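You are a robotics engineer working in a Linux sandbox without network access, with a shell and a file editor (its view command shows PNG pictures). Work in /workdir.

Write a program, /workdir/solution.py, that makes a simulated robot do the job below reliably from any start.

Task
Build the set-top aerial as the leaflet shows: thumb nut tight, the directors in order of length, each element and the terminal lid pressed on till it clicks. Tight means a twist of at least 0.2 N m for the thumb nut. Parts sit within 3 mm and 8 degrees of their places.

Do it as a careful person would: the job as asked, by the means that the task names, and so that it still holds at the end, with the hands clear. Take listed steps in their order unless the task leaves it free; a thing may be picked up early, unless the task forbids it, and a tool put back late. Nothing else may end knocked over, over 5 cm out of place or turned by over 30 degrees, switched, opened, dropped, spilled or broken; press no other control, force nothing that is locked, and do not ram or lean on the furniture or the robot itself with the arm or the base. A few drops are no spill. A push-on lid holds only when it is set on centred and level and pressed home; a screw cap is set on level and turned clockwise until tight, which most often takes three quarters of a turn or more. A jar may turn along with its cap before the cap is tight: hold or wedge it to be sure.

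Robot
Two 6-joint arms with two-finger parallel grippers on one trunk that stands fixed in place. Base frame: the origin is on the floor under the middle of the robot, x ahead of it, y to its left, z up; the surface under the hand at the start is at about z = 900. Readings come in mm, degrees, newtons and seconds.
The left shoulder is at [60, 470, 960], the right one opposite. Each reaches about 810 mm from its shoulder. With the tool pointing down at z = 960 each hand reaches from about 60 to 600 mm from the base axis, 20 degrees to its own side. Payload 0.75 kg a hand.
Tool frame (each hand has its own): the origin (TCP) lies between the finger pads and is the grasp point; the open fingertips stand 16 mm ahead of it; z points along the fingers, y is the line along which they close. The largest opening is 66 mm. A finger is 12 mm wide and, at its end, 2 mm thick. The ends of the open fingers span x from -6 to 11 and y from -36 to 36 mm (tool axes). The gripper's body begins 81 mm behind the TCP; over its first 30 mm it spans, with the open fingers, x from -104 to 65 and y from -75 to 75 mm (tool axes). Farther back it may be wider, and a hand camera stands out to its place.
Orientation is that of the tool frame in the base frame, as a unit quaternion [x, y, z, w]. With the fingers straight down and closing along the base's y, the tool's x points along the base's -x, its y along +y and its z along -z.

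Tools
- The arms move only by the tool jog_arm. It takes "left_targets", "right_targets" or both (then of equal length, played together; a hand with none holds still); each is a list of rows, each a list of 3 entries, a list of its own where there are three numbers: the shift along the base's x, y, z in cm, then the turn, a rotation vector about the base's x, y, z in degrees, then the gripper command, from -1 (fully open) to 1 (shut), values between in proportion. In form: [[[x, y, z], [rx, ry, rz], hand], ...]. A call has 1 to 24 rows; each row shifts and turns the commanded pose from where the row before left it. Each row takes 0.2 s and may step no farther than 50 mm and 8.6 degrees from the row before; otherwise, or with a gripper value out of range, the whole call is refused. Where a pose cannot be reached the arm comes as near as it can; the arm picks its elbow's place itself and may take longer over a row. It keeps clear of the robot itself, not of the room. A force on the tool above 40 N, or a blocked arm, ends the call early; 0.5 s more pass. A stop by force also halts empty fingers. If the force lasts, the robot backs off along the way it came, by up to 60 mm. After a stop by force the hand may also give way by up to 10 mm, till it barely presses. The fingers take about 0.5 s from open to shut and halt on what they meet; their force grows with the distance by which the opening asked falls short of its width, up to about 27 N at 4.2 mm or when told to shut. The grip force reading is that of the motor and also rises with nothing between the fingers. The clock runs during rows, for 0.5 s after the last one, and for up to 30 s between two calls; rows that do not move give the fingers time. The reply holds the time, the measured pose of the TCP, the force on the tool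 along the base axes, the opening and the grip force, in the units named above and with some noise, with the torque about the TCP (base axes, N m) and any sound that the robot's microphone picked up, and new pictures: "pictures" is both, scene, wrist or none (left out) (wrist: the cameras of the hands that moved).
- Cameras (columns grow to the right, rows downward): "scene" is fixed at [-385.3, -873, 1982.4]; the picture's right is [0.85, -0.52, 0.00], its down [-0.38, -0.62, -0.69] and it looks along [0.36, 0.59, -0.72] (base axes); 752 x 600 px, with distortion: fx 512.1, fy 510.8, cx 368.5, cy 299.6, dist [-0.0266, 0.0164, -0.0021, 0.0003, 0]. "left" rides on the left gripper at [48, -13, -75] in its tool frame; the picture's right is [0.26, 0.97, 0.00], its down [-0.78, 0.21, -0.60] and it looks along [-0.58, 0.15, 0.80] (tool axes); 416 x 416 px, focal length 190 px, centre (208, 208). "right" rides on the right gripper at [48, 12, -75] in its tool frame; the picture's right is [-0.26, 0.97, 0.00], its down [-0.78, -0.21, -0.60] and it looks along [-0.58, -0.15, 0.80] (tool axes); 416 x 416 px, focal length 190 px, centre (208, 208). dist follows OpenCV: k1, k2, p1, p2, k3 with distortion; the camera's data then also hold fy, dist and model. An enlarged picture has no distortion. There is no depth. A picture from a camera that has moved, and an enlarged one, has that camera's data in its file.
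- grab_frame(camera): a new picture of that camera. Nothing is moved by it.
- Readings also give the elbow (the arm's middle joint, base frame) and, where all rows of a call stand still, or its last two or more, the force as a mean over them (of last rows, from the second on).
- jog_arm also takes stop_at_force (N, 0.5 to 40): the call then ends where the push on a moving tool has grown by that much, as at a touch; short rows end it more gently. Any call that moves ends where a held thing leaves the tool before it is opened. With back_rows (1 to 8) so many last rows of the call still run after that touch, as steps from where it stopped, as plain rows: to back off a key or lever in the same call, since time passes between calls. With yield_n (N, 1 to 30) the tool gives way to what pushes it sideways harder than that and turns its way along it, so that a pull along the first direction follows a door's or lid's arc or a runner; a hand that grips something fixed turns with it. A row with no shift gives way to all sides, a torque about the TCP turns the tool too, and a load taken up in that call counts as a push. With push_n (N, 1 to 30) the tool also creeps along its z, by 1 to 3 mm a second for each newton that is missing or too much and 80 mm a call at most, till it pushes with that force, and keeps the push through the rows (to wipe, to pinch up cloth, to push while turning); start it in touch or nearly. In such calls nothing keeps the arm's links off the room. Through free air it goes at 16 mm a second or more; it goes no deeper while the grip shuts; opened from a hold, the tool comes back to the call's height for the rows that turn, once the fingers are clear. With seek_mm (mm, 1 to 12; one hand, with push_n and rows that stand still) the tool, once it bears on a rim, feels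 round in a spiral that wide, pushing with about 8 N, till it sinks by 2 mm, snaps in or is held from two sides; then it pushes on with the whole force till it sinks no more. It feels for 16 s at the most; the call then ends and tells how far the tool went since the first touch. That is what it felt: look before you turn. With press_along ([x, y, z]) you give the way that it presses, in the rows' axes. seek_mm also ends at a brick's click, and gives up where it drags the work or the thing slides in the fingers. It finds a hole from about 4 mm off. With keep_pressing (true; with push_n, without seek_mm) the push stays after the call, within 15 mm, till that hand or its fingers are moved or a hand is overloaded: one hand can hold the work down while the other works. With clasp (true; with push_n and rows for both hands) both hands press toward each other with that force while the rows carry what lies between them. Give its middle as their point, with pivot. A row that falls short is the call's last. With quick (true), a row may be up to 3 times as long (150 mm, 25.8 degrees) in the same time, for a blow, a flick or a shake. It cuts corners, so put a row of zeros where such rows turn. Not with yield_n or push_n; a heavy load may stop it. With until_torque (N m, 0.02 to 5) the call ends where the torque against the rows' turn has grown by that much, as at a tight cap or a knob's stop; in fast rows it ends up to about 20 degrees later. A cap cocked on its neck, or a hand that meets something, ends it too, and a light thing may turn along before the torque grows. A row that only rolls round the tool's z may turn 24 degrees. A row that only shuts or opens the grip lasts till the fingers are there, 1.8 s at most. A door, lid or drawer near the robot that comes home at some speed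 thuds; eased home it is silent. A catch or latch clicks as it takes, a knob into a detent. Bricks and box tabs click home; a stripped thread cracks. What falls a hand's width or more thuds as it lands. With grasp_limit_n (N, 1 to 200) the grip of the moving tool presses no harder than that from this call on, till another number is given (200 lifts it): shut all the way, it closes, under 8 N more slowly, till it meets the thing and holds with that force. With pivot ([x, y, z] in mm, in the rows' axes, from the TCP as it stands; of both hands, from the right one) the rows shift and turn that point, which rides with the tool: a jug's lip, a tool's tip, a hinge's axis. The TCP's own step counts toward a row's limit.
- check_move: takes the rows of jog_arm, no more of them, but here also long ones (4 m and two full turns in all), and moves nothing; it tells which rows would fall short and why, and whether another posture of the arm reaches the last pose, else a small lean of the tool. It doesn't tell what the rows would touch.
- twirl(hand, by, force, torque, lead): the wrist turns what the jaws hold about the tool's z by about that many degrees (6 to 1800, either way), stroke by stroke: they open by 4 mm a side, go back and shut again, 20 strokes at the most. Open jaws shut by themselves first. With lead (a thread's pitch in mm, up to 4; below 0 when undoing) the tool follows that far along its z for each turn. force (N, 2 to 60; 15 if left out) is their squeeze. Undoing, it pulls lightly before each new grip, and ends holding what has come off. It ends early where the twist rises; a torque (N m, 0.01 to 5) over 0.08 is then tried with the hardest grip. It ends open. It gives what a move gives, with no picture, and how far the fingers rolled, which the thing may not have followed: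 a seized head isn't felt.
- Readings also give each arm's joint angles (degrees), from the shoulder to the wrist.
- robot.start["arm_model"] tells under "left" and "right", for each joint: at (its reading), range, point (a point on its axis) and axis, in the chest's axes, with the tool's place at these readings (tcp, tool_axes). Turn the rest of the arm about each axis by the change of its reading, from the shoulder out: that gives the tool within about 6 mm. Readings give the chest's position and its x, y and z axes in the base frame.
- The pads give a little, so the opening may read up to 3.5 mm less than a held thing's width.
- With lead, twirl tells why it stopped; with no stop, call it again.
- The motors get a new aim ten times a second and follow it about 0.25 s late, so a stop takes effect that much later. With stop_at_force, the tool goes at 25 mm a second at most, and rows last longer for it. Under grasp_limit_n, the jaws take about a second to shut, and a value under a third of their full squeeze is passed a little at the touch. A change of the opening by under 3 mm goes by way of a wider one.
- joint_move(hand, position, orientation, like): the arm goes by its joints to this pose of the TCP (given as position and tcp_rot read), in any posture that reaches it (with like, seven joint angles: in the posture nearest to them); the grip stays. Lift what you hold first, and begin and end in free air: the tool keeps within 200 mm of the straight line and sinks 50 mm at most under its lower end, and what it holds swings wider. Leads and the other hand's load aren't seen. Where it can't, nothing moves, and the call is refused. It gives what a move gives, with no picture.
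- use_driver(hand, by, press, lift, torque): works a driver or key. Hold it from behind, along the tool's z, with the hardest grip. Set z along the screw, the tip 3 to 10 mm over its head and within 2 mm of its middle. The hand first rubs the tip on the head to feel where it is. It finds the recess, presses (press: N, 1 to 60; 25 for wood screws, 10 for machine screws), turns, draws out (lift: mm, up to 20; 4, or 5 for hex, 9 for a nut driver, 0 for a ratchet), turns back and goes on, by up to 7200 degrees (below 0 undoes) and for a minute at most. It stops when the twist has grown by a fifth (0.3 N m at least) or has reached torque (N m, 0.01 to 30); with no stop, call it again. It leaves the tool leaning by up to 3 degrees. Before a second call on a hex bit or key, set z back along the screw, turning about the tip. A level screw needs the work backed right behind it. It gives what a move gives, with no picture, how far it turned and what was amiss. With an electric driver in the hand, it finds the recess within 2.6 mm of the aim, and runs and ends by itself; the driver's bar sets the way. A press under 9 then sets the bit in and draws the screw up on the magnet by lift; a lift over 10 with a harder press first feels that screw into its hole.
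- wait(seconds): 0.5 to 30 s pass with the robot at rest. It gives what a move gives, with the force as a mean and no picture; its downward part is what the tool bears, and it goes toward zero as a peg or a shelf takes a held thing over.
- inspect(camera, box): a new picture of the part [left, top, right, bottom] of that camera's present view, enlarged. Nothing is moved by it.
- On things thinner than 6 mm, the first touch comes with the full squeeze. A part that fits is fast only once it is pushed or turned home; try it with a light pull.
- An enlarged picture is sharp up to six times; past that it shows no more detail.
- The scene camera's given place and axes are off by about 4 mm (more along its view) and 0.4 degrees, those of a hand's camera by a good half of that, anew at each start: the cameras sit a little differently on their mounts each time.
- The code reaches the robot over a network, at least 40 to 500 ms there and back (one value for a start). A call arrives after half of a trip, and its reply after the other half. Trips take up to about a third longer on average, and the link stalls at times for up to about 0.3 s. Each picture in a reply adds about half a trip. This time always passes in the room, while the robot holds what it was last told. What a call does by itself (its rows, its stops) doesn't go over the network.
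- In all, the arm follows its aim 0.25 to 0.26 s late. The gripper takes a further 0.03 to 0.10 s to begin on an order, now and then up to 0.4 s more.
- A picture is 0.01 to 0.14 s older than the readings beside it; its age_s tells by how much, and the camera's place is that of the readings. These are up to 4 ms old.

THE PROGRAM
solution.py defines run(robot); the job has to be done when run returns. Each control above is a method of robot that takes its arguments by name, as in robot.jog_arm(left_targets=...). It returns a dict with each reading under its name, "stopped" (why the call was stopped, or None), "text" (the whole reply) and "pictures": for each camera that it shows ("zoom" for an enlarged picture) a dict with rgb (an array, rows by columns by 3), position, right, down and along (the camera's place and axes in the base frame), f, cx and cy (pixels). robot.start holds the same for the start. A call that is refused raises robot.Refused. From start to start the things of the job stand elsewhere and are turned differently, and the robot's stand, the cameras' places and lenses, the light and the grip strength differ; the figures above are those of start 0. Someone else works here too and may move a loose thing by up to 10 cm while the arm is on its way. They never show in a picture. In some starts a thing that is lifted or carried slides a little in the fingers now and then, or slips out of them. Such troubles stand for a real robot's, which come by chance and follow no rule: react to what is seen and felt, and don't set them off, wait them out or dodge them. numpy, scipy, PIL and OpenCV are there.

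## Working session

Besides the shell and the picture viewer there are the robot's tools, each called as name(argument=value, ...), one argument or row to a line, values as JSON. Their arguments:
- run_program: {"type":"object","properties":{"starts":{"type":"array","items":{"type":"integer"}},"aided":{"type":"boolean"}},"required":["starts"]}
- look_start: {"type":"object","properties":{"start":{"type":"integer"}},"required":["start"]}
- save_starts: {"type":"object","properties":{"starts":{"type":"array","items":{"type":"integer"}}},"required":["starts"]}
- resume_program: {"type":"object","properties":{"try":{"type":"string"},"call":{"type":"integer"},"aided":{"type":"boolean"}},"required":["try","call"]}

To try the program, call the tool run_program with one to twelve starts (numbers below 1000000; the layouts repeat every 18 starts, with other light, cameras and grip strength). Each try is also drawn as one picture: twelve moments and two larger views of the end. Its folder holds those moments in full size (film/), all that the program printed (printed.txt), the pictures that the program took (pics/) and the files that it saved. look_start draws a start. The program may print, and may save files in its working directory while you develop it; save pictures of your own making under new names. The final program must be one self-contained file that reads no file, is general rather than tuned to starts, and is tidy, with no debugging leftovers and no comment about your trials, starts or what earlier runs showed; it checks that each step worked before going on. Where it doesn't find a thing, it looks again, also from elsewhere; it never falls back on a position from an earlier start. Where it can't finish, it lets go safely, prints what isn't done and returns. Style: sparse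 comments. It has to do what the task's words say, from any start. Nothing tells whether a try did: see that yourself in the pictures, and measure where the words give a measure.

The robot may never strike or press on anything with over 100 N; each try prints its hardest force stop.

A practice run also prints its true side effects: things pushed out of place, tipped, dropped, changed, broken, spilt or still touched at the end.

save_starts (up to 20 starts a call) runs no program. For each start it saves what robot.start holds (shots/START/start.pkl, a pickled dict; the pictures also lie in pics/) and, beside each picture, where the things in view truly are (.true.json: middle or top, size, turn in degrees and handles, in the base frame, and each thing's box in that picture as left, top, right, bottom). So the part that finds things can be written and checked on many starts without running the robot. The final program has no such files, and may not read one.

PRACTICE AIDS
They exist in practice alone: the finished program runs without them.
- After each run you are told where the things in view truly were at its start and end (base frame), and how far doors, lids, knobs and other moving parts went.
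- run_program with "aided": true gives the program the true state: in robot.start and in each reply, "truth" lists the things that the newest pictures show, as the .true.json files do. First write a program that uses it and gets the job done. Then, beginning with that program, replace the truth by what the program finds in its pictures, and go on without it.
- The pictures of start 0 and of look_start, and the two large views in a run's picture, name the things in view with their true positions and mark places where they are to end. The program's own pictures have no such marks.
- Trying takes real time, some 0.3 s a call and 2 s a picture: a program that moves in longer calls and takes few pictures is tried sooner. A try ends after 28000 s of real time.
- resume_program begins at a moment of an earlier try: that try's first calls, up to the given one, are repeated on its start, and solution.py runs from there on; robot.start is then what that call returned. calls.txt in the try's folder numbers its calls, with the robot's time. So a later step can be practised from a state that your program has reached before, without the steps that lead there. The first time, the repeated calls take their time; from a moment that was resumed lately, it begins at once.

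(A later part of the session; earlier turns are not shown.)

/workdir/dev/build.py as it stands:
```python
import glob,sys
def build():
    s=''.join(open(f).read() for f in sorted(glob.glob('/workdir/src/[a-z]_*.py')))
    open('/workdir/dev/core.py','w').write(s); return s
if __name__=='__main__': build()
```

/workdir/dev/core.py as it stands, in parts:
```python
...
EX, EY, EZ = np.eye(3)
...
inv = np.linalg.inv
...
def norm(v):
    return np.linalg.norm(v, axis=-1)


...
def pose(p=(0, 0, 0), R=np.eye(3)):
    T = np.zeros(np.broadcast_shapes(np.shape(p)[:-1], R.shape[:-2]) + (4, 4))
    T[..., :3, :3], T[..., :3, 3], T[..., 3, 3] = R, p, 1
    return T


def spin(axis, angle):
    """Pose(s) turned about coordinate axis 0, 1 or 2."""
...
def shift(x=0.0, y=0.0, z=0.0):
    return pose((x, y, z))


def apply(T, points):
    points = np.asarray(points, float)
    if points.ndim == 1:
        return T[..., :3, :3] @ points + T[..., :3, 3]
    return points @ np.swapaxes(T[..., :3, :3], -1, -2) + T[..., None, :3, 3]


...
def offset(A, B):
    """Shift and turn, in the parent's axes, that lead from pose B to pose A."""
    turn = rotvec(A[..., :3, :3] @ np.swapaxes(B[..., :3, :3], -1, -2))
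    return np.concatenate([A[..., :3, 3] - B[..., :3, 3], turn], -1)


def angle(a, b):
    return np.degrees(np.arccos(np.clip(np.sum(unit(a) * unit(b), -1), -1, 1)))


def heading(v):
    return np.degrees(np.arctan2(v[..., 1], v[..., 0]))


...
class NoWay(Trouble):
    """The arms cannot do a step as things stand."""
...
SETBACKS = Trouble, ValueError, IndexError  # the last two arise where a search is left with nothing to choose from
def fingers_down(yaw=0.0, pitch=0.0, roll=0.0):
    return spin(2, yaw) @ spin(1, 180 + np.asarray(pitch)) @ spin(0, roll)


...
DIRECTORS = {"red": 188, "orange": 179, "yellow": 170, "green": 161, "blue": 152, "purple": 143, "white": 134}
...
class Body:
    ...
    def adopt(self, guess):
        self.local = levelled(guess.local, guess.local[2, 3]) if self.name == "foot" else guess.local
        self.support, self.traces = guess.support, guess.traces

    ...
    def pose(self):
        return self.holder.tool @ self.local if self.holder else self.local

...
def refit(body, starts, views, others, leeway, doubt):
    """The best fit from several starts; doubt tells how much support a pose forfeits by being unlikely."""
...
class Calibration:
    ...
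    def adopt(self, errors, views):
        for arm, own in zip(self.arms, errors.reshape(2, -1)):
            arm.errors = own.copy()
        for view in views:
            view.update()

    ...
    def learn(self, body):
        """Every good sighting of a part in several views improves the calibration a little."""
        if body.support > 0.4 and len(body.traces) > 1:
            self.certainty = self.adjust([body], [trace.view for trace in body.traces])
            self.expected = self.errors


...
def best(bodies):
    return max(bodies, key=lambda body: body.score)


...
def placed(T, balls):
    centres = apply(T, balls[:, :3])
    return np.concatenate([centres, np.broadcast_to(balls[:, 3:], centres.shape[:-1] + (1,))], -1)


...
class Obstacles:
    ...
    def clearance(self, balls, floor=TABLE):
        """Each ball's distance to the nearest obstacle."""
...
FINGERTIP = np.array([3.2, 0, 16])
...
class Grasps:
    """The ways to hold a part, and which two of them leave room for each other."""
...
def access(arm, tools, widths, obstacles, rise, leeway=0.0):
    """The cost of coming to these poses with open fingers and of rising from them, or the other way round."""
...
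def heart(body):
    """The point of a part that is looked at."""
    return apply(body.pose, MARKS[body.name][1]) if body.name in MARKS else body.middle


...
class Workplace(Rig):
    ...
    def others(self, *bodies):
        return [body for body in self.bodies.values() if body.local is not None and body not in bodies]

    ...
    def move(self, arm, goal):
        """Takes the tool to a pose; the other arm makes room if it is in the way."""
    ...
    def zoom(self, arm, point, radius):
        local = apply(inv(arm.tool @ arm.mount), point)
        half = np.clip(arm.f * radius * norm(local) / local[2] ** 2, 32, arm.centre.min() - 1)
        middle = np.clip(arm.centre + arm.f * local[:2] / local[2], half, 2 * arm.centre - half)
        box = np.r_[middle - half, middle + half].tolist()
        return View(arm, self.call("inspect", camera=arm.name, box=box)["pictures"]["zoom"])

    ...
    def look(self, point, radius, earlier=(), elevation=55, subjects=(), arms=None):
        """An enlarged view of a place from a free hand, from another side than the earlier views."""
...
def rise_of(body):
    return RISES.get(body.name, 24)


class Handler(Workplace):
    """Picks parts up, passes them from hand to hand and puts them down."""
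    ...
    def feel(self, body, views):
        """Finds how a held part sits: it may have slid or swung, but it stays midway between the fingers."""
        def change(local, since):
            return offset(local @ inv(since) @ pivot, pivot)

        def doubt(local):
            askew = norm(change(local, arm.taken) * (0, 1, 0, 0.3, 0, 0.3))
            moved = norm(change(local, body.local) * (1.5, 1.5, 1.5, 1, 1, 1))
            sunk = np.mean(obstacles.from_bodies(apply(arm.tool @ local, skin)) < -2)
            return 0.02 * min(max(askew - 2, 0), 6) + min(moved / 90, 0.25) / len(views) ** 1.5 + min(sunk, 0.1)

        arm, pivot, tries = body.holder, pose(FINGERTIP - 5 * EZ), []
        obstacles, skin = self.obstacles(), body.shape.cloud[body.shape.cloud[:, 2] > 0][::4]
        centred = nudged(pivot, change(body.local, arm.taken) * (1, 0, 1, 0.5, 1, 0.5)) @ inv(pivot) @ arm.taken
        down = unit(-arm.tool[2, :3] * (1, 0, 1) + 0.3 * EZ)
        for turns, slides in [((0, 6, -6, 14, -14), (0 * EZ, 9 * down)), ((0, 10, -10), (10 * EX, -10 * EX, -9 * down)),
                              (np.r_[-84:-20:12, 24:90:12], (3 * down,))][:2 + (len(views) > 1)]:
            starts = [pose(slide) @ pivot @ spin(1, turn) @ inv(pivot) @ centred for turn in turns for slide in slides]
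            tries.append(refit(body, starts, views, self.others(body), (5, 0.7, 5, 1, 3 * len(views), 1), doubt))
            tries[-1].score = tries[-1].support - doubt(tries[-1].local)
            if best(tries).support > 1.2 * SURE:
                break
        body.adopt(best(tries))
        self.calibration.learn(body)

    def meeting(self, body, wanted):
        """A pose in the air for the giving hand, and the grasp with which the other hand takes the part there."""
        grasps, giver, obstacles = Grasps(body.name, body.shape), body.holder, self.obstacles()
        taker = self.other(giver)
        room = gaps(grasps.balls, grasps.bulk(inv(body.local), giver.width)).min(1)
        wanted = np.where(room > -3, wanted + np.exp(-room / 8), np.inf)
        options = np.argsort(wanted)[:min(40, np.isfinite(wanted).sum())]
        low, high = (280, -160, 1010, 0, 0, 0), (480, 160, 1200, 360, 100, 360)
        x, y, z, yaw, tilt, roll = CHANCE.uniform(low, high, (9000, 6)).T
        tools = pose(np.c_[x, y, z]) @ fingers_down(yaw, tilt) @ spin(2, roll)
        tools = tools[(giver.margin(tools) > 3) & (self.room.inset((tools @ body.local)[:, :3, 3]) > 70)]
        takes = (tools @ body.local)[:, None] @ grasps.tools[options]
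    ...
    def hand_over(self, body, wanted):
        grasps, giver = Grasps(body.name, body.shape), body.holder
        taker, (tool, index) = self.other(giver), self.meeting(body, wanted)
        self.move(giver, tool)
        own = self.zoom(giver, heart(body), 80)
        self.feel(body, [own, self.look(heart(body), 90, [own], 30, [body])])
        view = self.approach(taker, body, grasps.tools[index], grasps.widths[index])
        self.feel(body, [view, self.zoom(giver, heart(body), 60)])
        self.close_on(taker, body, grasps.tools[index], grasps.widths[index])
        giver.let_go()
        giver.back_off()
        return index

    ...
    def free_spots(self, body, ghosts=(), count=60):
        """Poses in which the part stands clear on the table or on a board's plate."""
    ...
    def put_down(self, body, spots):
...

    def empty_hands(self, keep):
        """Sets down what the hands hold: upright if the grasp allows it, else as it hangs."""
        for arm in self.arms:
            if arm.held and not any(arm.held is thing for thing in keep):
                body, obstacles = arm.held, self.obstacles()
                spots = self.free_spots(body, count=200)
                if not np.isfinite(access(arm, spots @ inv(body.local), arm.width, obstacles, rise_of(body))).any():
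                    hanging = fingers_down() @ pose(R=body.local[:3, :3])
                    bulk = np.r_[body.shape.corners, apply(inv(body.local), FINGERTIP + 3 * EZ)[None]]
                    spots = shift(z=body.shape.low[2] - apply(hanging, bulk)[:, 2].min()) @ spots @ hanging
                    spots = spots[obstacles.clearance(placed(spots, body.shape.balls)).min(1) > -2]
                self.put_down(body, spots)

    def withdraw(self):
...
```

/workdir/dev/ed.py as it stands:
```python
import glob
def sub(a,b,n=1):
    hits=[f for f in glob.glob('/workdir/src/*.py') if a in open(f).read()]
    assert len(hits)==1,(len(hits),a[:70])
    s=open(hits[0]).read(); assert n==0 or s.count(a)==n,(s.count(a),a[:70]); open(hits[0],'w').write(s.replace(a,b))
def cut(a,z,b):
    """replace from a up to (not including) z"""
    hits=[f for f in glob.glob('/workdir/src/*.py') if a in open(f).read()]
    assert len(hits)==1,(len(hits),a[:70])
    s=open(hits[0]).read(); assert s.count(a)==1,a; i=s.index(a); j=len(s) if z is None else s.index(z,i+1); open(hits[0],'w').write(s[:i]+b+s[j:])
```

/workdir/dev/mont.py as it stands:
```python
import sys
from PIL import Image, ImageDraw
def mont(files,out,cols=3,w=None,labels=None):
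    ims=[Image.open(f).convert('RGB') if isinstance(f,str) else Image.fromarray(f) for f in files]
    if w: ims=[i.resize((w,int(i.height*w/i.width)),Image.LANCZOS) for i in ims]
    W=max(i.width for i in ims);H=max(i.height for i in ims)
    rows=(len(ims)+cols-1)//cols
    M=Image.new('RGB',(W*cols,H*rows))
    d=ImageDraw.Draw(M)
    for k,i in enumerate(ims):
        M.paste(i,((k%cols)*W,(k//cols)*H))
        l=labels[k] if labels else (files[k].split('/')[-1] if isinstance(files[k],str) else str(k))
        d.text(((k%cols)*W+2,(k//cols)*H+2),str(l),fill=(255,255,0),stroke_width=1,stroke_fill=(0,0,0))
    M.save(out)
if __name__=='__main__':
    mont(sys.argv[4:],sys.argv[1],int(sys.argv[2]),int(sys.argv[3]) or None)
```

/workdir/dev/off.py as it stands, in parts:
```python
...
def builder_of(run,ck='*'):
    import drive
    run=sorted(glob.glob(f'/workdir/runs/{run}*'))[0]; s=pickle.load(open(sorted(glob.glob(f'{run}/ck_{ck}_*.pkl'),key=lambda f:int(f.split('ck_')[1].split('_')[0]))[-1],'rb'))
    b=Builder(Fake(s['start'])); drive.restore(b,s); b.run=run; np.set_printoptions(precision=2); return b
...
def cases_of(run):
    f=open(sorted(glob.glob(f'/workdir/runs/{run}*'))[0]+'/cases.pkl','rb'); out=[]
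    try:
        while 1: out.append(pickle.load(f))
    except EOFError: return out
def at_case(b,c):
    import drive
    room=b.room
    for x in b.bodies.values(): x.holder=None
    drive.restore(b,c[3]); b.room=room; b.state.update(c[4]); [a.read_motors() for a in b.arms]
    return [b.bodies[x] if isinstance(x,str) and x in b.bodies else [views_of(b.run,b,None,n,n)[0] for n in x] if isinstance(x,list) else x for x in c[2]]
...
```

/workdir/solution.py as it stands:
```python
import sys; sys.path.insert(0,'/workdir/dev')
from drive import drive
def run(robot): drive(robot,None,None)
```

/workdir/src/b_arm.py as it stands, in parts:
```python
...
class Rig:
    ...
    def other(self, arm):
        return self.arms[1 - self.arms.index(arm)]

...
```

```bash
cd /workdir; cp dev/core.py tmp/final_v3.py; cat dev/off.py; sed -n 60,135p dev/core.py; sed -n 1336,1408p dev/core.py
```

```text
import sys,glob,pickle,time; sys.path.insert(0,'/workdir/dev')
import os,build; os.environ.get("NB") or build.build()
from core import *
import core
from scipy.optimize import least_squares
from mont import mont
np.set_printoptions(precision=2,suppress=True,linewidth=200)
class Fake:
    def __init__(s,start): s.start=start
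def rig_of(run):
    import os
    f=run+'/start.pkl'
    if not os.path.exists(f): f='/workdir/shots/%s/start.pkl'%run.split('start')[-1]
    return Rig(Fake(pickle.load(open(f,'rb'))))
def views_of(run,rig,tag=None,lo=0,hi=99999):
    out=[]
    for x in sorted(glob.glob(run+'/rec/*.pkl')):
        n=int(x.split('/')[-1][:4])
        if not lo<=n<=hi: continue
        d=pickle.load(open(x,'rb'))
        if d['cam']=='scene' or (tag and d['tag']!=tag): continue
        d['rgb']=cv2.imread(x[:-3]+'png')[...,::-1].copy()
        keep=rig.state; rig.state=d['state']; [a.read_motors() for a in rig.arms]; v=View(rig.arms[d['cam']=='right'],d); rig.state=keep; [a.read_motors() for a in rig.arms]; v.n=n; v.state=d['state']; out.append(v)
    return out
def load8(s,base='008'):
    run=f'/workdir/runs/008_start{s}'; rig=rig_of(run); E,P=pickle.load(open(run+'/cal.pkl','rb'))
    for a,e in zip(rig.arms,E): a.errors=e
    rig.points=P
    V=views_of(run,rig)
    for a in rig.arms: balance(a,[v for v in V if v.f<200])
    return rig,(V if base=='008' else views_of(run.replace('008',base),rig))
def draw(v,bodies,others=(),k=2,crop=None,gamma=1):
    im=cv2.resize((255*(v.rgb/255)**gamma).astype(np.uint8),None,fx=k,fy=k,interpolation=cv2.INTER_CUBIC); U=[]
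    for b in bodies:
        t=Trace(b,v,[*bodies,*others],1.5,next((t.slide for t in b.traces if t.view is v),np.zeros(2)),most=9999)
        if len(t.points)<1: continue
        t.errors(.5); U.append(t.uv)
        for u,s in zip(t.uv,t.support): cv2.circle(im,tuple(np.round((u*k-.5)*4).astype(int)),5,(int(255*(1-s)),int(255*s),0 if s>.5 else 255),-1,cv2.LINE_AA,2)
    if crop and U:
        U=np.concatenate(U)*k; c=(U.min(0)+U.max(0))/2; h=min((U.max(0)-U.min(0)).max()/2+15,208*k); c=np.clip(c,h,416*k-h)
        im=cv2.resize(im[int(c[1]-h):int(c[1]+h),int(c[0]-h):int(c[0]+h)],(crop,crop),interpolation=cv2.INTER_AREA)
    elif crop: im=cv2.resize(im,(crop,crop))
    return im
NM={'lid':'cap','aerial foot':'foot','thumb nut':'nut','terminal lid':'lid'}
def truth_pose(t,shape): return shift(*t['centre'][:2],np.mean(t['foot_top_z']))@spin(2,t['yaw'])@shift(*-(shape.low+shape.high)/2)
SH=part_shapes(); LEN={v:k for k,v in DIRECTORS.items()}
def tname(t): return LEN[int(max(t['size']))] if t['name']=='director' else NM.get(t['name'],t['name'])
def truth_hyps(t):
    sh=SH[tname(t)]; c=(sh.low+sh.high)/2; C=shift(*t['centre'][:2],np.mean(t['foot_top_z']))
    out=[]
    for az in (np.arange(0,360,15) if t['tilt']%180>1 else [0,90]):
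        R=spin(2,az)@spin(0,t['tilt'])@spin(2,-az)
        for y in ([t['yaw']-heading(R[:3,0])] if abs(R[2,0])<.95 else np.arange(0,360,6)): out.append(C@spin(2,y)@R@pose(-c))
    return out
def aligned(s,base='008'):
    """views + truth poses moved into the calibrated frame"""
    rig,V=load8(s,base); gt=pickle.load(open(f'/workdir/runs/008_start{s}/gt.pkl','rb')); T={tname(t):t for t in rig.state['truth']}
    N=[n for n in gt if n not in('boom','foot','reflector','dipole')]
    P=np.array([Body(n,SH[n],gt[n][0]).middle for n in N]); Q=np.array([(*T[n]['centre'][:2],np.mean(T[n]['foot_top_z'])) for n in N])
    x=least_squares(lambda x:(apply(shift(*x[:3])@spin(2,x[3]),Q)-P).ravel(),np.zeros(4),loss='soft_l1',f_scale=.3).x; G=shift(*x[:3])@spin(2,x[3])
    for v in V: v.pose=inv(G)@v.pose; v.eye=v.pose[:3,3]
    return rig,V,T
def rectify(v,T,xs,ys,z,axes=(0,1,2)):
    G=np.zeros((len(ys),len(xs),3)); G[...,axes[0]]=xs; G[...,axes[1]]=ys[:,None]; G[...,axes[2]]=z; G=apply(T,G.reshape(-1,3)).reshape(G.shape)
    uv=v.project(G); return sample(v.rgb,uv),v.sees(uv)&(v.depth(G)>0)
def builder_of(run,ck='*'):
    import drive
    run=sorted(glob.glob(f'/workdir/runs/{run}*'))[0]; s=pickle.load(open(sorted(glob.glob(f'{run}/ck_{ck}_*.pkl'),key=lambda f:int(f.split('ck_')[1].split('_')[0]))[-1],'rb'))
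    b=Builder(Fake(s['start'])); drive.restore(b,s); b.run=run; np.set_printoptions(precision=2); return b
def show(ims,cols=4):
    import os
    os.path.exists('/workdir/tmp/a.png') and os.remove('/workdir/tmp/a.png')
    ims=list(ims)+[0*ims[0]]*(-len(ims)%cols); cv2.imwrite('/workdir/tmp/a.png',np.vstack([np.hstack(ims[i:i+cols]) for i in range(0,len(ims),cols)])[...,::-1])
def cases_of(run):
    f=open(sorted(glob.glob(f'/workdir/runs/{run}*'))[0]+'/cases.pkl','rb'); out=[]
    try:
        while 1: out.append(pickle.load(f))
    except EOFError: return out
def at_case(b,c):
    import drive
    room=b.room
    for x in b.bodies.values(): x.holder=None
    drive.restore(b,c[3]); b.room=room; b.state.update(c[4]); [a.read_motors() for a in b.arms]
    return [b.bodies[x] if isinstance(x,str) and x in b.bodies else [views_of(b.run,b,None,n,n)[0] for n in x] if isinstance(x,list) else x for x in c[2]]
def cal_quality(b,full=False):
    O=pickle.load(open(b.run+'/obs.pkl','rb')); P=np.array([b.arms[o['side']].fk(o['q']+b.arms[o['side']].errors[:6])@b.arms[o['side']].mount for o in O])
    d=np.einsum('nij,nj->ni',P[:,:3,:3],[o['ray'] for o in O]); c=np.array([o['c'] for o in O]); side=np.array([o['side'] for o in O])
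    def res(x):
        w=apply(shift(400,0,900)@pose(x[:3],rot(x[3:]))@shift(-400,0,-900),c)-P[:,:3,3]; return d*np.sum(w*d,1)[:,None]-w
    x=least_squares(lambda x:res(x).ravel(),np.zeros(6),loss="soft_l1").x; r=res(x); hi=c[:,2]>990
    if full: return O,r
    return f'med {np.median(norm(r)):.2f} p90 {np.percentile(norm(r),90):.2f} gauge {x} hi L {r[hi&(side==0)].mean(0)} R {r[hi&(side==1)].mean(0)}'
def ref_errors(b):
    O=pickle.load(open(b.run+'/obs.pkl','rb')); out=[]
    for side,arm in enumerate(b.arms):
        o=[x for x in O if x['side']==side]; q=np.array([x['q'] for x in o]); ray=np.array([x['ray'] for x in o]); c=np.array([x['c'] for x in o]); e0=arm.errors.copy(); e1=e0.copy(); e1[:6]=e1[9:]=0
        def res(e):
            arm.errors=e; P=arm.fk(q+e[:6])@arm.mount; d=np.einsum('nij,nj->ni',P[:,:3,:3],ray); w=c-P[:,:3,3]
            return np.r_[2.5*(w-d*np.sum(w*d,1)[:,None]).ravel(),(e-e1)/Calibration.SPREAD[:17]]
        out.append(least_squares(res,e0,loss='soft_l1').x); arm.errors=e0
    return np.concatenate(out)
    T[..., i, i], T[..., i, j], T[..., j, i], T[..., j, j] = c, -s, s, c
    return T


def shift(x=0.0, y=0.0, z=0.0):
    return pose((x, y, z))


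def apply(T, points):
    points = np.asarray(points, float)
    if points.ndim == 1:
        return T[..., :3, :3] @ points + T[..., :3, 3]
    return points @ np.swapaxes(T[..., :3, :3], -1, -2) + T[..., None, :3, 3]


def nudged(T, step):
    return pose(T[:3, 3] + step[..., :3], rot(step[..., 3:]) @ T[:3, :3])


def offset(A, B):
    """Shift and turn, in the parent's axes, that lead from pose B to pose A."""
    turn = rotvec(A[..., :3, :3] @ np.swapaxes(B[..., :3, :3], -1, -2))
    return np.concatenate([A[..., :3, 3] - B[..., :3, 3], turn], -1)


def angle(a, b):
    return np.degrees(np.arccos(np.clip(np.sum(unit(a) * unit(b), -1), -1, 1)))


def heading(v):
    return np.degrees(np.arctan2(v[..., 1], v[..., 0]))


def swing(a, b):
    """The shortest rotation that takes direction a to direction b."""
    return rot(unit(np.cross(a, b)) * angle(a, b))


def levelled(T, height):
    return pose((*T[:2, 3], height), swing(T[:3, 2], EZ) @ T[:3, :3])


# ---------------------------------------------------------------- kinematics

UPPER_ARM, FOREARM, HAND_LENGTH = (60.0, 0.0, 300.0), 300.0, 199.8


def forward(q, base, side):
    """Poses of the elbow, the wrist and the tool."""
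    q = np.asarray(q, float)
    elbow = base @ spin(2, -side * q[..., 0]) @ spin(1, q[..., 1]) @ pose(UPPER_ARM)
    wrist = elbow @ spin(1, q[..., 2]) @ shift(z=FOREARM) @ spin(2, -side * q[..., 3])
    tool = wrist @ spin(1, q[..., 4]) @ spin(2, -side * q[..., 5]) @ shift(z=HAND_LENGTH)
    return elbow, wrist, tool


def inverse(T, base, side):
    """Joint angles for tool pose(s); the arm is stretched out where it is too short."""
    T = inv(base) @ T
    w = T[..., :3, 3] - HAND_LENGTH * T[..., :3, 2]
    upper = norm(UPPER_ARM)
    kink = np.degrees(np.arctan2(UPPER_ARM[0], UPPER_ARM[2]))
    c = (np.sum(w * w, -1) - upper ** 2 - FOREARM ** 2) / (2 * upper * FOREARM)
    bend = np.arccos(np.clip(c, -1, 1))
    lean = np.degrees(np.arctan2(norm(w[..., :2]), w[..., 2])
                      - np.arctan2(FOREARM * np.sin(bend), upper + FOREARM * np.cos(bend)))
    yaw, bend = heading(w), np.degrees(bend)
    M = spin(1, -lean - bend) @ spin(2, -yaw) @ T
    roll = heading(M[..., :2, 2])
    pitch = np.degrees(np.arccos(np.clip(M[..., 2, 2], -1, 1)))
    twist = np.degrees(np.arctan2(M[..., 2, 1], -M[..., 2, 0]))
    return np.stack([-side * yaw, lean - kink, bend + kink, -side * roll, pitch, -side * twist], -1)


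JOINT_LOW = np.array([-100, -70, 30, -120, 12, -168])
JOINT_HIGH = np.array([100, 66, 165, 120, 120, 168])
class Room:
    """The table's front edge, and the distance to everything on the table that is no part of the job."""

    STEP, HEIGHT = 10, 250

    def __init__(self, ground, edge, bodies, views):
        self.edge, skip = edge, self.STEP // ground.STEP
        grid, taken = ground.grid[::skip, ::skip], ground.covered(edge, bodies, 30)[::skip, ::skip]
        taken = ndimage.binary_fill_holes(ndimage.grey_closing(taken.astype(np.uint8), 6))
        heights = taken * np.minimum(80 + 25 * ndimage.distance_transform_edt(taken), self.HEIGHT)
        for cap in self.bottle_caps(views):
            heights[norm(grid[..., :2] - cap[:2]) < 36] = cap[2] + 15 - TABLE
        self.field = ndimage.distance_transform_edt(np.arange(0, 350, self.STEP) >= heights[..., None], self.STEP) - 3

    def bottle_caps(self, views):
        """A clear bottle shows only as a coloured cap that hangs in the air."""
        low, high = np.r_[WORK_LOW[:2], TABLE + 140], np.r_[620, WORK_HIGH[1], TABLE + self.HEIGHT]
        votes = Votes(views, [PAINTS["warm"], PAINTS["cool"]], low, high, 8)
        sure = (votes.shares.sum(-1) > 0.55) & (votes.witnesses > 2)
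        labels, _ = ndimage.label(sure, np.ones((3, 3, 3)))
        return [votes.grid[box][sure[box]].mean(0) for box in ndimage.find_objects(labels) if sure[box].sum() > 30]

    def inset(self, points):
        """How far points lie behind the table's front edge."""
        return (points - self.edge[:3, 3]) @ self.edge[:3, 0]

    def clutter(self, points):
        cells = np.moveaxis(points - np.r_[WORK_LOW[:2], TABLE], -1, 0) / self.STEP
        platform = np.maximum(points[..., 0] - PLATFORM_FRONT, points[..., 2] - PLATFORM_TOP)
        pole = norm(points[..., :2]) - 80
        return np.minimum.reduce([ndimage.map_coordinates(self.field, cells, order=1, mode="nearest"), platform, pole])


class Obstacles:
    """The room, some bodies and some balls, as they stand at one moment."""

    def __init__(self, room, bodies, balls=()):
        self.room, self.balls = room, balls
        self.solids = [(body.shape, inv(body.pose)) for body in bodies]
        skins = [apply(body.pose, body.shape.cloud) for body in bodies]
        self.owners = np.repeat(np.arange(len(skins)), [len(skin) for skin in skins])
        self.tree = cKDTree(np.concatenate(skins))

    def from_bodies(self, points):
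        distance, nearest = self.tree.query(points, distance_upper_bound=2 * FAR, eps=0.05)
        close = np.nonzero(distance < 8)[0]
        owners = self.owners[nearest[close]]
        for owner in np.unique(owners):
            (shape, back), index = self.solids[owner], close[owners == owner]
            distance[index] = shape.distance(apply(back, points[index]))
        return distance

    def clearance(self, balls, floor=TABLE):
        """Each ball's distance to the nearest obstacle."""
        flat = balls.reshape(-1, 4)
        points = flat[:, :3]
        free = np.minimum.reduce([self.from_bodies(points), self.room.clutter(points) - 6, points[:, 2] - floor])
        free -= flat[:, 3]
        if len(self.balls):
            near = np.all((points > self.balls[:, :3].min(0) - 140) & (points < self.balls[:, :3].max(0) + 140), 1)
            free[near] = np.minimum(free[near], gaps(flat[near], self.balls))
        return np.minimum(free, FAR).reshape(balls.shape[:-1])

    def spare(self, arm, tools, cargo):
        """The clearance of each tool pose beyond a margin that grows with bulk; it is -1 where things touch."""
        spare, reached = np.full(tools.shape[:-2], -99.0), arm.margin(tools) > -4
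        if reached.any():
            balls = arm_balls(arm, arm.ik(tools[reached]), cargo)
            clearance, wanted = self.clearance(balls), np.minimum(0.35 * balls[..., 3], 7)
            short = np.minimum(clearance, 0) + np.clip(clearance / wanted, 0, 1) - 1
            spare[reached] = np.maximum(clearance - wanted, short).min(-1)
        return spare
```

```bash
cd /workdir/dev && python - <<'E'
from ed import *
sub('''        body.adopt(best(tries))
        self.calibration.learn(body)

    def meeting(''','''        body.adopt(best(tries))
        if body.name in DIRECTORS and arm.width < 10 and len(views) > 1:
            self.feel_roll(body, views)
        self.calibration.learn(body)

    def feel_roll(self, body, views):
        """A director that is held by its rod may also have rolled round it."""
        rolls = shift(z=7) @ spin(1, np.arange(30, 331, 20)) @ shift(z=-7)
        rolled = refit(body, body.local @ rolls, views, self.others(body), (5, 0.7, 5, 6, 6, 6), lambda _: 0)
        if rolled.support > body.support + 0.1:
            body.adopt(rolled)
            body.holder.taken = body.local

    def meeting(''')
sub('''    def empty_hands(self, keep):
        """Sets down what the hands hold: upright if the grasp allows it, else as it hangs."""
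        for arm in self.arms:
            if arm.held and not any(arm.held is thing for thing in keep):
                body, obstacles = arm.held, self.obstacles()
                spots = self.free_spots(body, count=200)
                if not np.isfinite(access(arm, spots @ inv(body.local), arm.width, obstacles, rise_of(body))).any():
                    hanging = fingers_down() @ pose(R=body.local[:3, :3])
                    bulk = np.r_[body.shape.corners, apply(inv(body.local), FINGERTIP + 3 * EZ)[None]]
                    spots = shift(z=body.shape.low[2] - apply(hanging, bulk)[:, 2].min()) @ spots @ hanging
                    spots = spots[obstacles.clearance(placed(spots, body.shape.balls)).min(1) > -2]
                self.put_down(body, spots)
''','''    def resting_places(self, body):
        """Where a held part can be left, back from the table's edge: upright if the grasp allows, else lying low."""
        def reachable(places):
            return places[np.isfinite(access(arm, places @ inv(body.local), arm.width, obstacles, rise_of(body), 1))]

        arm, obstacles, spots = body.holder, self.obstacles(), self.free_spots(body, count=200)
        bulk = np.r_[body.shape.corners, apply(inv(body.local), FINGERTIP + 3 * EZ)[None]]
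        lies = fingers_down(0, np.arange(-70, 71, 10)) @ pose(R=body.local[:3, :3])
        places = reachable(spots)
        for lie in sorted(lies, key=lambda lie: np.ptp(apply(lie, bulk)[:, 2])):
            if not len(places):
                places = shift(z=body.shape.low[2] - apply(lie, bulk)[:, 2].min()) @ spots @ lie
                places = reachable(places[obstacles.clearance(placed(places, body.shape.balls)).min(1) > -2])
        if not len(places):
            raise NoWay(f"there is nowhere to put the {body.name} down")
        inset = np.minimum(self.room.inset(places[:, :3, 3]), 130)
        return places[inset > inset.max() - 30]

    def empty_hands(self, keep):
        for arm in self.arms:
            if arm.held and not any(arm.held is thing for thing in keep):
                self.put_down(arm.held, self.resting_places(arm.held))
''')
E
python build.py; grep -n "self.corners" core.py | head -3
cat > t_roll.py <<'E'
from off import *
import drive
for run in sys.argv[1:]:
    b=builder_of(run)
    for c in cases_of(run):
        if c[1]!='feel' or c[2][0] not in DIRECTORS or len(c[2][1])<2: continue
        held=[i for i,a in enumerate(c[3]['arms']) if a['held']==c[2][0]][0]
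        if c[4][('left','right')[held]+'_width']>10: continue
        body,views=at_case(b,c); out={}
        orig=Handler.feel_roll
        def fr(self,body,views):
            out['before']=body.support; l=body.local; t=time.process_time()
            rolls = shift(z=7) @ spin(1, np.arange(30, 331, 20)) @ shift(z=-7)
            orig(self,body,views); out['t']=time.process_time()-t; out['turn']=norm(offset(body.local,l)[3:])
        Handler.feel_roll=fr; b.feel(body,views); Handler.feel_roll=orig
        t,n=c[5][body.name]
        print(run[9:],c[0],body.name,f"{out['before']:.2f}->{body.support:.2f} turn {out['turn']:.0f} {out['t']:.1f}s tilt {angle(body.pose[:3,2],EZ):.0f}/{t['tilt']:.0f} yaw {heading(body.pose[:3,0]):.0f}/{t['yaw']:.0f}",flush=True)
E
(NB=1 python t_roll.py 048_start1827 048_start1822 048_start1828 > ../tmp/r1.txt &  NB=1 python t_roll.py 048_start1829 048_start212 048_start206 048_start131 > ../tmp/r2.txt; wait); cat ../tmp/r1.txt ../tmp/r2.txt
```

```text
497:        self.step, self.planes, self.corners, edges, skin = step, [], [], [], []
516:        self.planes, self.corners = np.array(self.planes), np.concatenate(self.corners)
520:        self.low, self.high = self.corners.min(0), self.corners.max(0)
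1827 585 red 0.56->0.56 turn 0 0.4s tilt 28/29 yaw 174/173
1827 588 red 0.58->0.58 turn 0 0.4s tilt 28/29 yaw 173/173
1827 648 orange 0.60->0.60 turn 0 0.5s tilt 56/57 yaw 135/-45
1827 653 orange 0.57->0.57 turn 0 0.5s tilt 56/57 yaw 135/-45
1827 735 yellow 0.54->0.54 turn 0 0.5s tilt 37/36 yaw -2/179
1827 739 yellow 0.60->0.60 turn 0 0.5s tilt 37/36 yaw -2/179
1827 806 green 0.26->0.58 turn 121 0.4s tilt 91/88 yaw -110/-114
1827 810 green 0.41->0.51 turn 113 0.4s tilt 84/88 yaw -122/-114
1827 841 green 0.30->0.50 turn 117 0.4s tilt 115/117 yaw -38/-37
1827 845 green 0.30->0.52 turn 117 0.4s tilt 117/117 yaw -37/-37
1822 626 red 0.57->0.57 turn 0 0.3s tilt 21/20 yaw 179/179
1822 630 red 0.83->0.83 turn 0 0.3s tilt 20/20 yaw 179/179
1822 715 orange 0.66->0.66 turn 0 0.4s tilt 52/52 yaw 121/121
1822 718 orange 0.66->0.66 turn 0 0.4s tilt 52/52 yaw 122/121
1822 769 yellow 0.57->0.57 turn 0 0.3s tilt 19/20 yaw -167/-168
1822 773 yellow 0.61->0.61 turn 0 0.3s tilt 19/20 yaw -168/-169
1828 77 blue 0.40->0.40 turn 0 0.4s tilt 62/68 yaw -94/-85
1828 80 blue 0.51->0.51 turn 0 0.4s tilt 64/68 yaw -91/-85
1828 527 red 0.56->0.56 turn 0 0.4s tilt 29/29 yaw 174/174
1828 531 red 0.61->0.61 turn 0 0.4s tilt 29/29 yaw 174/174
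1828 594 orange 0.64->0.64 turn 0 0.4s tilt 4/4 yaw -178/-178
1828 598 orange 0.72->0.72 turn 0 0.5s tilt 4/4 yaw -178/-178
1829 698 red 0.52->0.52 turn 0 0.4s tilt 49/53 yaw 68/69
1829 702 red 0.56->0.56 turn 0 0.4s tilt 50/53 yaw 67/69
1829 749 orange 0.58->0.58 turn 0 0.5s tilt 46/44 yaw 89/-92
1829 753 orange 0.67->0.67 turn 0 0.5s tilt 45/44 yaw 89/-92
1829 838 green 0.56->0.56 turn 0 0.4s tilt 6/6 yaw -169/-169
1829 842 green 0.59->0.59 turn 0 0.4s tilt 6/6 yaw -169/-169
212 155 blue 0.39->0.39 turn 0 0.5s tilt 3/11 yaw -178/-179
212 158 blue 0.36->0.52 turn 12 0.5s tilt 11/11 yaw -178/-179
212 693 orange 0.64->0.64 turn 0 0.4s tilt 18/20 yaw 169/169
212 697 orange 0.68->0.68 turn 0 0.5s tilt 21/20 yaw 170/169
212 750 yellow 0.50->0.50 turn 0 0.4s tilt 38/41 yaw 84/84
212 753 yellow 0.67->0.67 turn 0 0.4s tilt 38/41 yaw 83/84
206 485 red 0.70->0.70 turn 0 0.5s tilt 18/18 yaw 155/154
206 488 red 0.65->0.65 turn 0 0.5s tilt 20/18 yaw 155/154
206 531 orange 0.75->0.75 turn 0 0.5s tilt 15/15 yaw 147/146
206 534 orange 0.70->0.70 turn 0 0.4s tilt 16/15 yaw 146/146
206 577 yellow 0.61->0.61 turn 0 0.4s tilt 25/24 yaw 168/168
206 581 yellow 0.80->0.80 turn 0 0.4s tilt 25/24 yaw 168/168
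206 630 green 0.63->0.63 turn 0 0.4s tilt 44/43 yaw 136/-44
206 633 green 0.73->0.73 turn 0 0.4s tilt 44/43 yaw 137/-44
131 88 white 0.48->0.48 turn 0 0.4s tilt 125/124 yaw 119/117
131 91 white 0.55->0.55 turn 0 0.3s tilt 125/124 yaw 118/117
131 101 white 0.56->0.56 turn 0 0.4s tilt 102/102 yaw 1/0
131 105 white 0.51->0.51 turn 0 0.3s tilt 103/102 yaw 0/0
131 552 red 0.61->0.61 turn 0 0.4s tilt 9/6 yaw -8/171
131 555 red 0.54->0.54 turn 0 0.4s tilt 8/6 yaw -8/171
131 597 orange 0.72->0.72 turn 0 0.4s tilt 12/12 yaw -172/8
131 600 orange 0.71->0.71 turn 0 0.4s tilt 12/12 yaw -172/8
131 641 yellow 0.50->0.50 turn 0 0.4s tilt 13/13 yaw -4/-5
131 645 yellow 0.47->0.47 turn 0 0.4s tilt 14/13 yaw -4/-5
131 687 green 0.56->0.56 turn 0 0.4s tilt 33/34 yaw 19/-162
131 690 green 0.70->0.70 turn 0 0.4s tilt 33/34 yaw 18/-162
```

```bash
cd /workdir/dev && python - <<'E'
from ed import *
sub('''        grasps, giver = Grasps(body.name, body.shape), body.holder
        taker, (tool, index) = self.other(giver), self.meeting(body, wanted)
        self.move(giver, tool)
        own = self.zoom(giver, heart(body), 80)
        self.feel(body, [own, self.look(heart(body), 90, [own], 30, [body])])
''','''        grasps, giver, taker = Grasps(body.name, body.shape), body.holder, self.other(body.holder)
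        for _ in range(3):
            (tool, index), as_planned = self.meeting(body, wanted), body.local
            self.move(giver, tool)
            own = self.zoom(giver, heart(body), 80)
            self.feel(body, [own, self.look(heart(body), 90, [own], 30, [body])])
            if norm(offset(body.local, as_planned)[3:]) < 30:
                break
''')
E
python build.py
cat > t_rest.py <<'E'
from off import *
for run in sys.argv[1:]:
    b=builder_of(run); last=None
    for c in cases_of(run):
        if c[1]!='feel': continue
        key=(c[2][0],tuple(a['held'] for a in c[3]['arms']))
        if key==last and c[0]!=853: continue
        last=key; c=(c[0],c[1],[c[2][0]],*c[3:])
        body,=at_case(b,c); t=time.process_time()
        try:
            P=b.resting_places(body); top=apply(P[0],body.shape.corners)[:,2]; ins=b.room.inset(P[:,:3,3])
            print(run[9:],c[0],body.name,f'w{body.holder.width:.0f} n {len(P)} z {top.min():.0f}-{top.max():.0f} inset {ins.min():.0f}-{ins.max():.0f} tilt {angle(P[0,:3,2],EZ):.0f} rod {90-angle(P[0,:3,1],EZ):.0f} {time.process_time()-t:.1f}s',flush=True)
        except SETBACKS as e: print(run[9:],c[0],body.name,repr(e))
E
(NB=1 python t_rest.py 048_start1827 048_start1822 > ../tmp/r1.txt &  NB=1 python t_rest.py 048_start131 048_start212 > ../tmp/r2.txt; wait); cat ../tmp/r1.txt ../tmp/r2.txt
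```

```text
1827 70 mast w23 n 81 z 900-1026 inset 102-239 tilt 0 rod 0 2.6s
1827 89 lid w43 n 142 z 900-916 inset 104-304 tilt 0 rod 0 0.2s
1827 155 mast w23 n 28 z 908-1034 inset 107-288 tilt 0 rod 0 1.9s
1827 197 boom NoWay('there is nowhere to put the boom down')
1827 318 nut w23 n 4 z 900-915 inset 241-271 tilt 0 rod 0 0.2s
1827 475 reflector w5 n 17 z 900-979 inset 110-318 tilt 0 rod 0 0.4s
1827 490 reflector w11 n 92 z 900-979 inset 122-319 tilt 0 rod 0 0.5s
1827 518 dipole w31 n 17 z 908-939 inset 126-263 tilt 0 rod 0 0.5s
1827 551 lid w43 n 14 z 900-916 inset 119-315 tilt 0 rod 0 0.2s
1827 585 red w4 n 2 z 900-923 inset 110-260 tilt 0 rod 0 0.3s
1827 600 red w17 n 13 z 900-923 inset 125-287 tilt 0 rod 0 0.3s
1827 648 orange w5 n 13 z 900-923 inset 101-303 tilt 0 rod 0 0.3s
1827 663 orange w17 n 18 z 900-923 inset 130-297 tilt 0 rod 0 0.3s
1827 735 yellow w4 n 6 z 900-923 inset 103-201 tilt 0 rod 0 0.3s
1827 752 yellow w17 n 13 z 908-931 inset 136-273 tilt 0 rod 0 0.3s
1827 806 green w4 n 2 z 908-931 inset 145-176 tilt 0 rod 0 0.4s
1827 853 green w4 n 21 z 900-931 inset 101-293 tilt 45 rod -7 0.3s
1822 61 blue w17 n 116 z 900-923 inset 176-357 tilt 0 rod 0 0.2s
1822 80 white w17 n 30 z 900-923 inset 117-312 tilt 0 rod 0 0.2s
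1822 175 mast w23 n 66 z 900-1026 inset 103-351 tilt 0 rod 0 2.1s
1822 230 boom w15 n 1 z 900-915 inset 292-292 tilt 0 rod 0 0.2s
1822 301 nut w23 n 35 z 900-915 inset 104-309 tilt 0 rod 0 0.2s
1822 462 reflector w11 n 71 z 900-979 inset 147-331 tilt 0 rod 0 0.9s
1822 493 dipole w31 n 35 z 908-939 inset 101-301 tilt 0 rod 0 0.7s
1822 526 lid w43 n 56 z 908-924 inset 102-302 tilt 0 rod 0 0.2s
1822 626 red w4 n 21 z 900-923 inset 220-333 tilt 0 rod 0 0.3s
1822 643 red w17 n 44 z 908-931 inset 103-279 tilt 0 rod 0 0.4s
1822 715 orange w5 n 2 z 908-926 inset 245-245 tilt 90 rod 0 0.2s
1822 732 orange w17 n 54 z 900-923 inset 104-293 tilt 0 rod 0 0.5s
1822 769 yellow w5 n 13 z 908-931 inset 120-271 tilt 0 rod 0 0.3s
1822 787 yellow w17 n 36 z 908-931 inset 103-268 tilt 0 rod 0 0.5s
1822 828 green w17 n 16 z 908-931 inset 118-332 tilt 0 rod 0 0.5s
1822 886 blue w17 n 43 z 908-931 inset 119-365 tilt 0 rod 0 0.4s
1822 918 purple w17 n 47 z 900-923 inset 118-359 tilt 0 rod 0 0.4s
1822 952 white w17 n 47 z 908-931 inset 104-330 tilt 0 rod 0 0.4s
131 68 orange w17 n 95 z 900-923 inset 106-335 tilt 0 rod 0 0.3s
131 88 white w5 n 26 z 900-918 inset 106-279 tilt 90 rod -0 0.2s
131 101 white w5 n 25 z 901-924 inset 101-138 tilt 180 rod -0 0.3s
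131 115 white w17 n 18 z 900-923 inset 106-263 tilt 0 rod 0 0.3s
131 143 mast w23 n 55 z 900-1026 inset 102-174 tilt 0 rod 0 1.7s
131 230 boom NoWay('there is nowhere to put the boom down')
131 288 nut w24 n 39 z 900-915 inset 103-170 tilt 0 rod 0 0.1s
131 445 reflector w17 n 51 z 900-979 inset 101-251 tilt 0 rod 0 0.3s
131 481 dipole w31 n 70 z 908-939 inset 101-269 tilt 0 rod 0 0.3s
131 514 lid w43 n 68 z 908-924 inset 101-313 tilt 0 rod 0 0.1s
131 552 red w5 n 34 z 900-923 inset 100-219 tilt 0 rod 0 0.2s
131 564 red w17 n 55 z 908-931 inset 101-273 tilt 0 rod 0 0.2s
131 597 orange w5 n 91 z 900-923 inset 100-193 tilt 0 rod 0 0.2s
131 610 orange w17 n 97 z 900-923 inset 100-261 tilt 0 rod 0 0.3s
131 641 yellow w5 n 13 z 900-923 inset 101-214 tilt 0 rod 0 0.2s
131 657 yellow w17 n 25 z 908-931 inset 102-263 tilt 0 rod 0 0.2s
131 687 green w5 n 54 z 900-923 inset 100-238 tilt 0 rod 0 0.3s
131 702 green w17 n 28 z 900-923 inset 102-244 tilt 0 rod 0 0.2s
131 734 blue w17 n 28 z 908-931 inset 100-261 tilt 0 rod 0 0.2s
131 769 purple w17 n 42 z 900-923 inset 106-274 tilt 0 rod 0 0.2s
131 802 white w17 n 44 z 908-931 inset 106-276 tilt 0 rod 0 0.2s
212 83 red w17 n 80 z 900-923 inset 113-310 tilt 0 rod 0 0.2s
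212 100 white w17 n 93 z 900-923 inset 126-341 tilt 0 rod 0 0.2s
212 128 red w17 n 119 z 908-931 inset 101-303 tilt 0 rod 0 0.2s
212 155 blue w5 n 135 z 900-923 inset 103-215 tilt 0 rod 0 0.2s
212 166 blue w17 n 168 z 908-931 inset 116-242 tilt 0 rod 0 0.3s
212 270 mast w23 n 42 z 900-1026 inset 100-306 tilt 0 rod 0 1.7s
212 309 boom w15 n 7 z 900-915 inset 44-54 tilt 0 rod 0 0.2s
212 395 nut w25 n 33 z 900-915 inset 102-334 tilt 0 rod 0 0.2s
212 553 reflector w11 n 24 z 900-979 inset 145-314 tilt 0 rod 0 0.7s
212 587 dipole w31 n 17 z 908-939 inset 122-288 tilt 0 rod 0 0.5s
212 622 lid w33 n 16 z 908-924 inset 104-286 tilt 0 rod 0 0.2s
212 659 red w17 n 51 z 908-931 inset 115-293 tilt 0 rod 0 0.3s
212 693 orange w4 n 3 z 908-931 inset 118-173 tilt 0 rod 0 0.2s
212 711 orange w17 n 48 z 908-931 inset 105-283 tilt 0 rod 0 0.4s
212 750 yellow w5 n 11 z 900-923 inset 100-155 tilt 0 rod 0 0.2s
212 766 yellow w17 n 41 z 900-923 inset 103-301 tilt 0 rod 0 0.4s
212 802 green w17 n 64 z 908-931 inset 111-216 tilt 0 rod 0 0.4s
212 844 blue w17 n 68 z 908-931 inset 102-257 tilt 0 rod 0 0.4s
212 876 purple w17 n 51 z 908-931 inset 107-312 tilt 0 rod 0 0.4s
212 910 white w17 n 71 z 900-923 inset 110-270 tilt 0 rod 0 0.4s
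```

```bash
cd /workdir; dev/mocks 4 9 5 14; dev/use runs/048_start1827/ck_790_fit_part_green.pkl; cat solution.py; awk 'length>120' dev/core.py
```

```text
4 ok calls 369 pics 141 time 1135 cpu 75 mem 187 (363.0 -110.5 899.3 y86 t0.0) again::0 **:0 hand_over:red move_aside:blu,whi
9 ok calls 445 pics 172 time 1366 cpu 135 mem 186 (413.9 -129.6 899.8 y-90 t0.0) again::0 **:2 hand_over:ref,red,ora,yel,gre,blu,pur,whi move_aside:mas,lid
5 ok calls 393 pics 151 time 1209 cpu 73 mem 181 (368.9 -69.4 899.9 y92 t0.0) again::0 **:0 hand_over:whi,whi,red move_aside:whi,boo
14 ok calls 407 pics 158 time 1278 cpu 79 mem 186 (431.4 -134.1 899.6 y84 t0.0) again::0 **:0 hand_over:red,ora move_aside:red,blu,whi,nut
import sys; sys.path.insert(0,'/workdir/dev')
from drive import drive
def run(robot): drive(robot,'/workdir/runs/048_start1827/ck_790_fit_part_green.pkl',None)
```

resume_program(
  try="048_start1827",
  call=790,
  aided=true,
)

```text
start 1827: the program ran to its end; ended at 2185 s after 187 calls; force stops 0; side effects: ae green on the floor; picture: runs/049_start1827/film.png
truly, at the start (base frame, mm): aerial foot middle [507.0, -6.0, 923.0], turned -89.0 degrees; mast middle [393.0, -212.0, 963.0], turned 23.0 degrees; boom middle [326.0, 33.0, 907.0], turned -88.0 degrees; thumb nut middle [306.0, -269.0, 909.0], turned -23.0 degrees; reflector middle [455.0, -450.0, 954.0], turned -90.0 degrees; dipole middle [455.0, -390.0, 930.0], turned -90.0 degrees; director middle [492.0, 322.0, 926.0], turned -88.0 degrees; director middle [424.0, 468.0, 911.0], turned -171.0 degrees; director middle [495.0, 250.0, 926.0], turned -88.0 degrees; director middle [491.0, 358.0, 926.0], turned -88.0 degrees; director middle [496.0, 214.0, 926.0], turned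 -88.0 degrees; director middle [333.0, 322.0, 911.0], turned 0.0 degrees; director middle [436.0, 165.0, 911.0], turned -92.0 degrees; terminal lid middle [460.0, -178.0, 908.0], turned -109.0 degrees; director board middle [492.0, 322.0, 912.0], turned -88.0 degrees; fittings board middle [455.0, -370.0, 915.0], turned -90.0 degrees
truly, at the end (base frame, mm): aerial foot middle [412.0, -121.0, 923.0], turned -94.0 degrees; mast middle [412.0, -120.0, 975.0], turned 86.0 degrees; boom middle [407.0, -169.0, 1017.0], turned -95.0 degrees; thumb nut middle [411.0, -119.0, 1031.0], turned -157.0 degrees; reflector middle [423.0, 42.0, 1050.0], turned 84.0 degrees; dipole middle [419.0, -21.0, 1028.0], turned 85.0 degrees; director middle [414.0, -77.0, 1025.0], turned 85.0 degrees; director middle [407.0, -160.0, 1027.0], turned -94.0 degrees; director middle [404.0, -204.0, 1028.0], turned 85.0 degrees; director middle [414.0, 409.0, 9.0], turned -46.0 degrees; director middle [497.0, 214.0, 926.0], turned -88.0 degrees; director middle [333.0, 322.0, 911.0], turned 0.0 degrees; director middle [436.0, 165.0, 911.0], turned -92.0 degrees; terminal lid middle [418.0, -20.0, 1045.0], turned -95.0 degrees; lid middle [490.0, -605.0, 1110.0], turned -90.0 degrees; fittings board middle [455.0, -370.0, 915.0], turned -90.0 degrees
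2 prints: the green slipped out of the fingers. | Stopped: the green is nowhere to be seen. Not done: green, blue, purple, white.
calls 977 real 365 cpu 42 mem 246
```

```bash
cd /workdir; dev/lg 049_start1827 788 812 1; cd runs/049_start1827/pics; ls *.png | head -12
```

```text
#791 L [443.2 277.3 1126.8] F[-3.2 2.2 -0.9] w20.5/0.1 
#793 L [525.8 454.3 1045.5] F[-3.4 -1.5 0.0] w20.5/0.1 
794 < examine green [] -> True (487.3 357.3 925.2 y-88 t1.9) s0.77 [d[-3.7 -0.7 1.2] y-88 t0.0] 
794 > fetch green 
794 > grip left green (7.7 -43.7 14.7 y-116 t125.4) 5
#795 L [427.8 314.2 984.8] F[0.2 -0.9 2.3] w20.5/0.0 
#796 L [425.9 316.6 958.8] F[0.1 -0.1 3.5] w20.5/0.1 
#798 L [434.6 326.2 948.3] F[0.1 -0.2 2.3] w20.5/0.0 
#799 L [445.0 337.8 935.0] F[0.2 -1.2 2.5] w20.5/0.1 
#800 L [445.5 338.4 935.7] F[4.1 -5.3 -2.2] w20.5/0.2 
#801 L [445.6 338.8 936.6] F[3.9 -4.2 -0.7] w4.8/31.6 
#802 L [447.7 338.3 964.6] F[1.0 -0.3 -4.3] w4.8/32.2 
802 > hand_over green 
#803 R [289.6 -356.5 1186.6] F[2.7 2.3 5.2] w32.9/0.1 
#804 R [277.2 -366.7 1190.4] F[4.2 0.9 5.0] w32.9/0.1 
#805 L [347.1 -97.4 1080.8] F[-3.2 5.8 -1.9] w0.2/25.0 
805 ! hand_over green  :: the green slipped out of the fingers
805 ! fetch green  :: the green slipped out of the fingers
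805 PRINT Trying again: the green slipped out of the fingers.
805 > withdraw 
#806 L [346.8 -97.8 1080.6] F[-3.9 7.5 -0.6] w16.0/0.0 ['heard: thud']
#807 L [328.1 -80.7 1102.6] F[3.9 -10.2 2.1] w16.0/0.1 ['heard: thud']
807 > find_aerial 
#808 R [290.5 -312.9 1168.0] F[2.7 -0.2 3.2] w32.9/0.1 
#810 L [403.3 73.7 1122.7] F[-0.5 0.1 1.6] w16.0/0.0 
#811 L [447.8 150.4 1091.1] F[0.2 0.0 1.8] w16.0/0.1 
#812 L [447.8 151.2 1090.0] F[-3.7 0.8 -1.4] w16.0/0.0 
1001_zoom.png
1003_zoom.png
1006_zoom.png
1008_zoom.png
1012_zoom.png
1014_zoom.png
1016_zoom.png
1018_zoom.png
1022_zoom.png
1024_zoom.png
1027_zoom.png
1029_zoom.png
```

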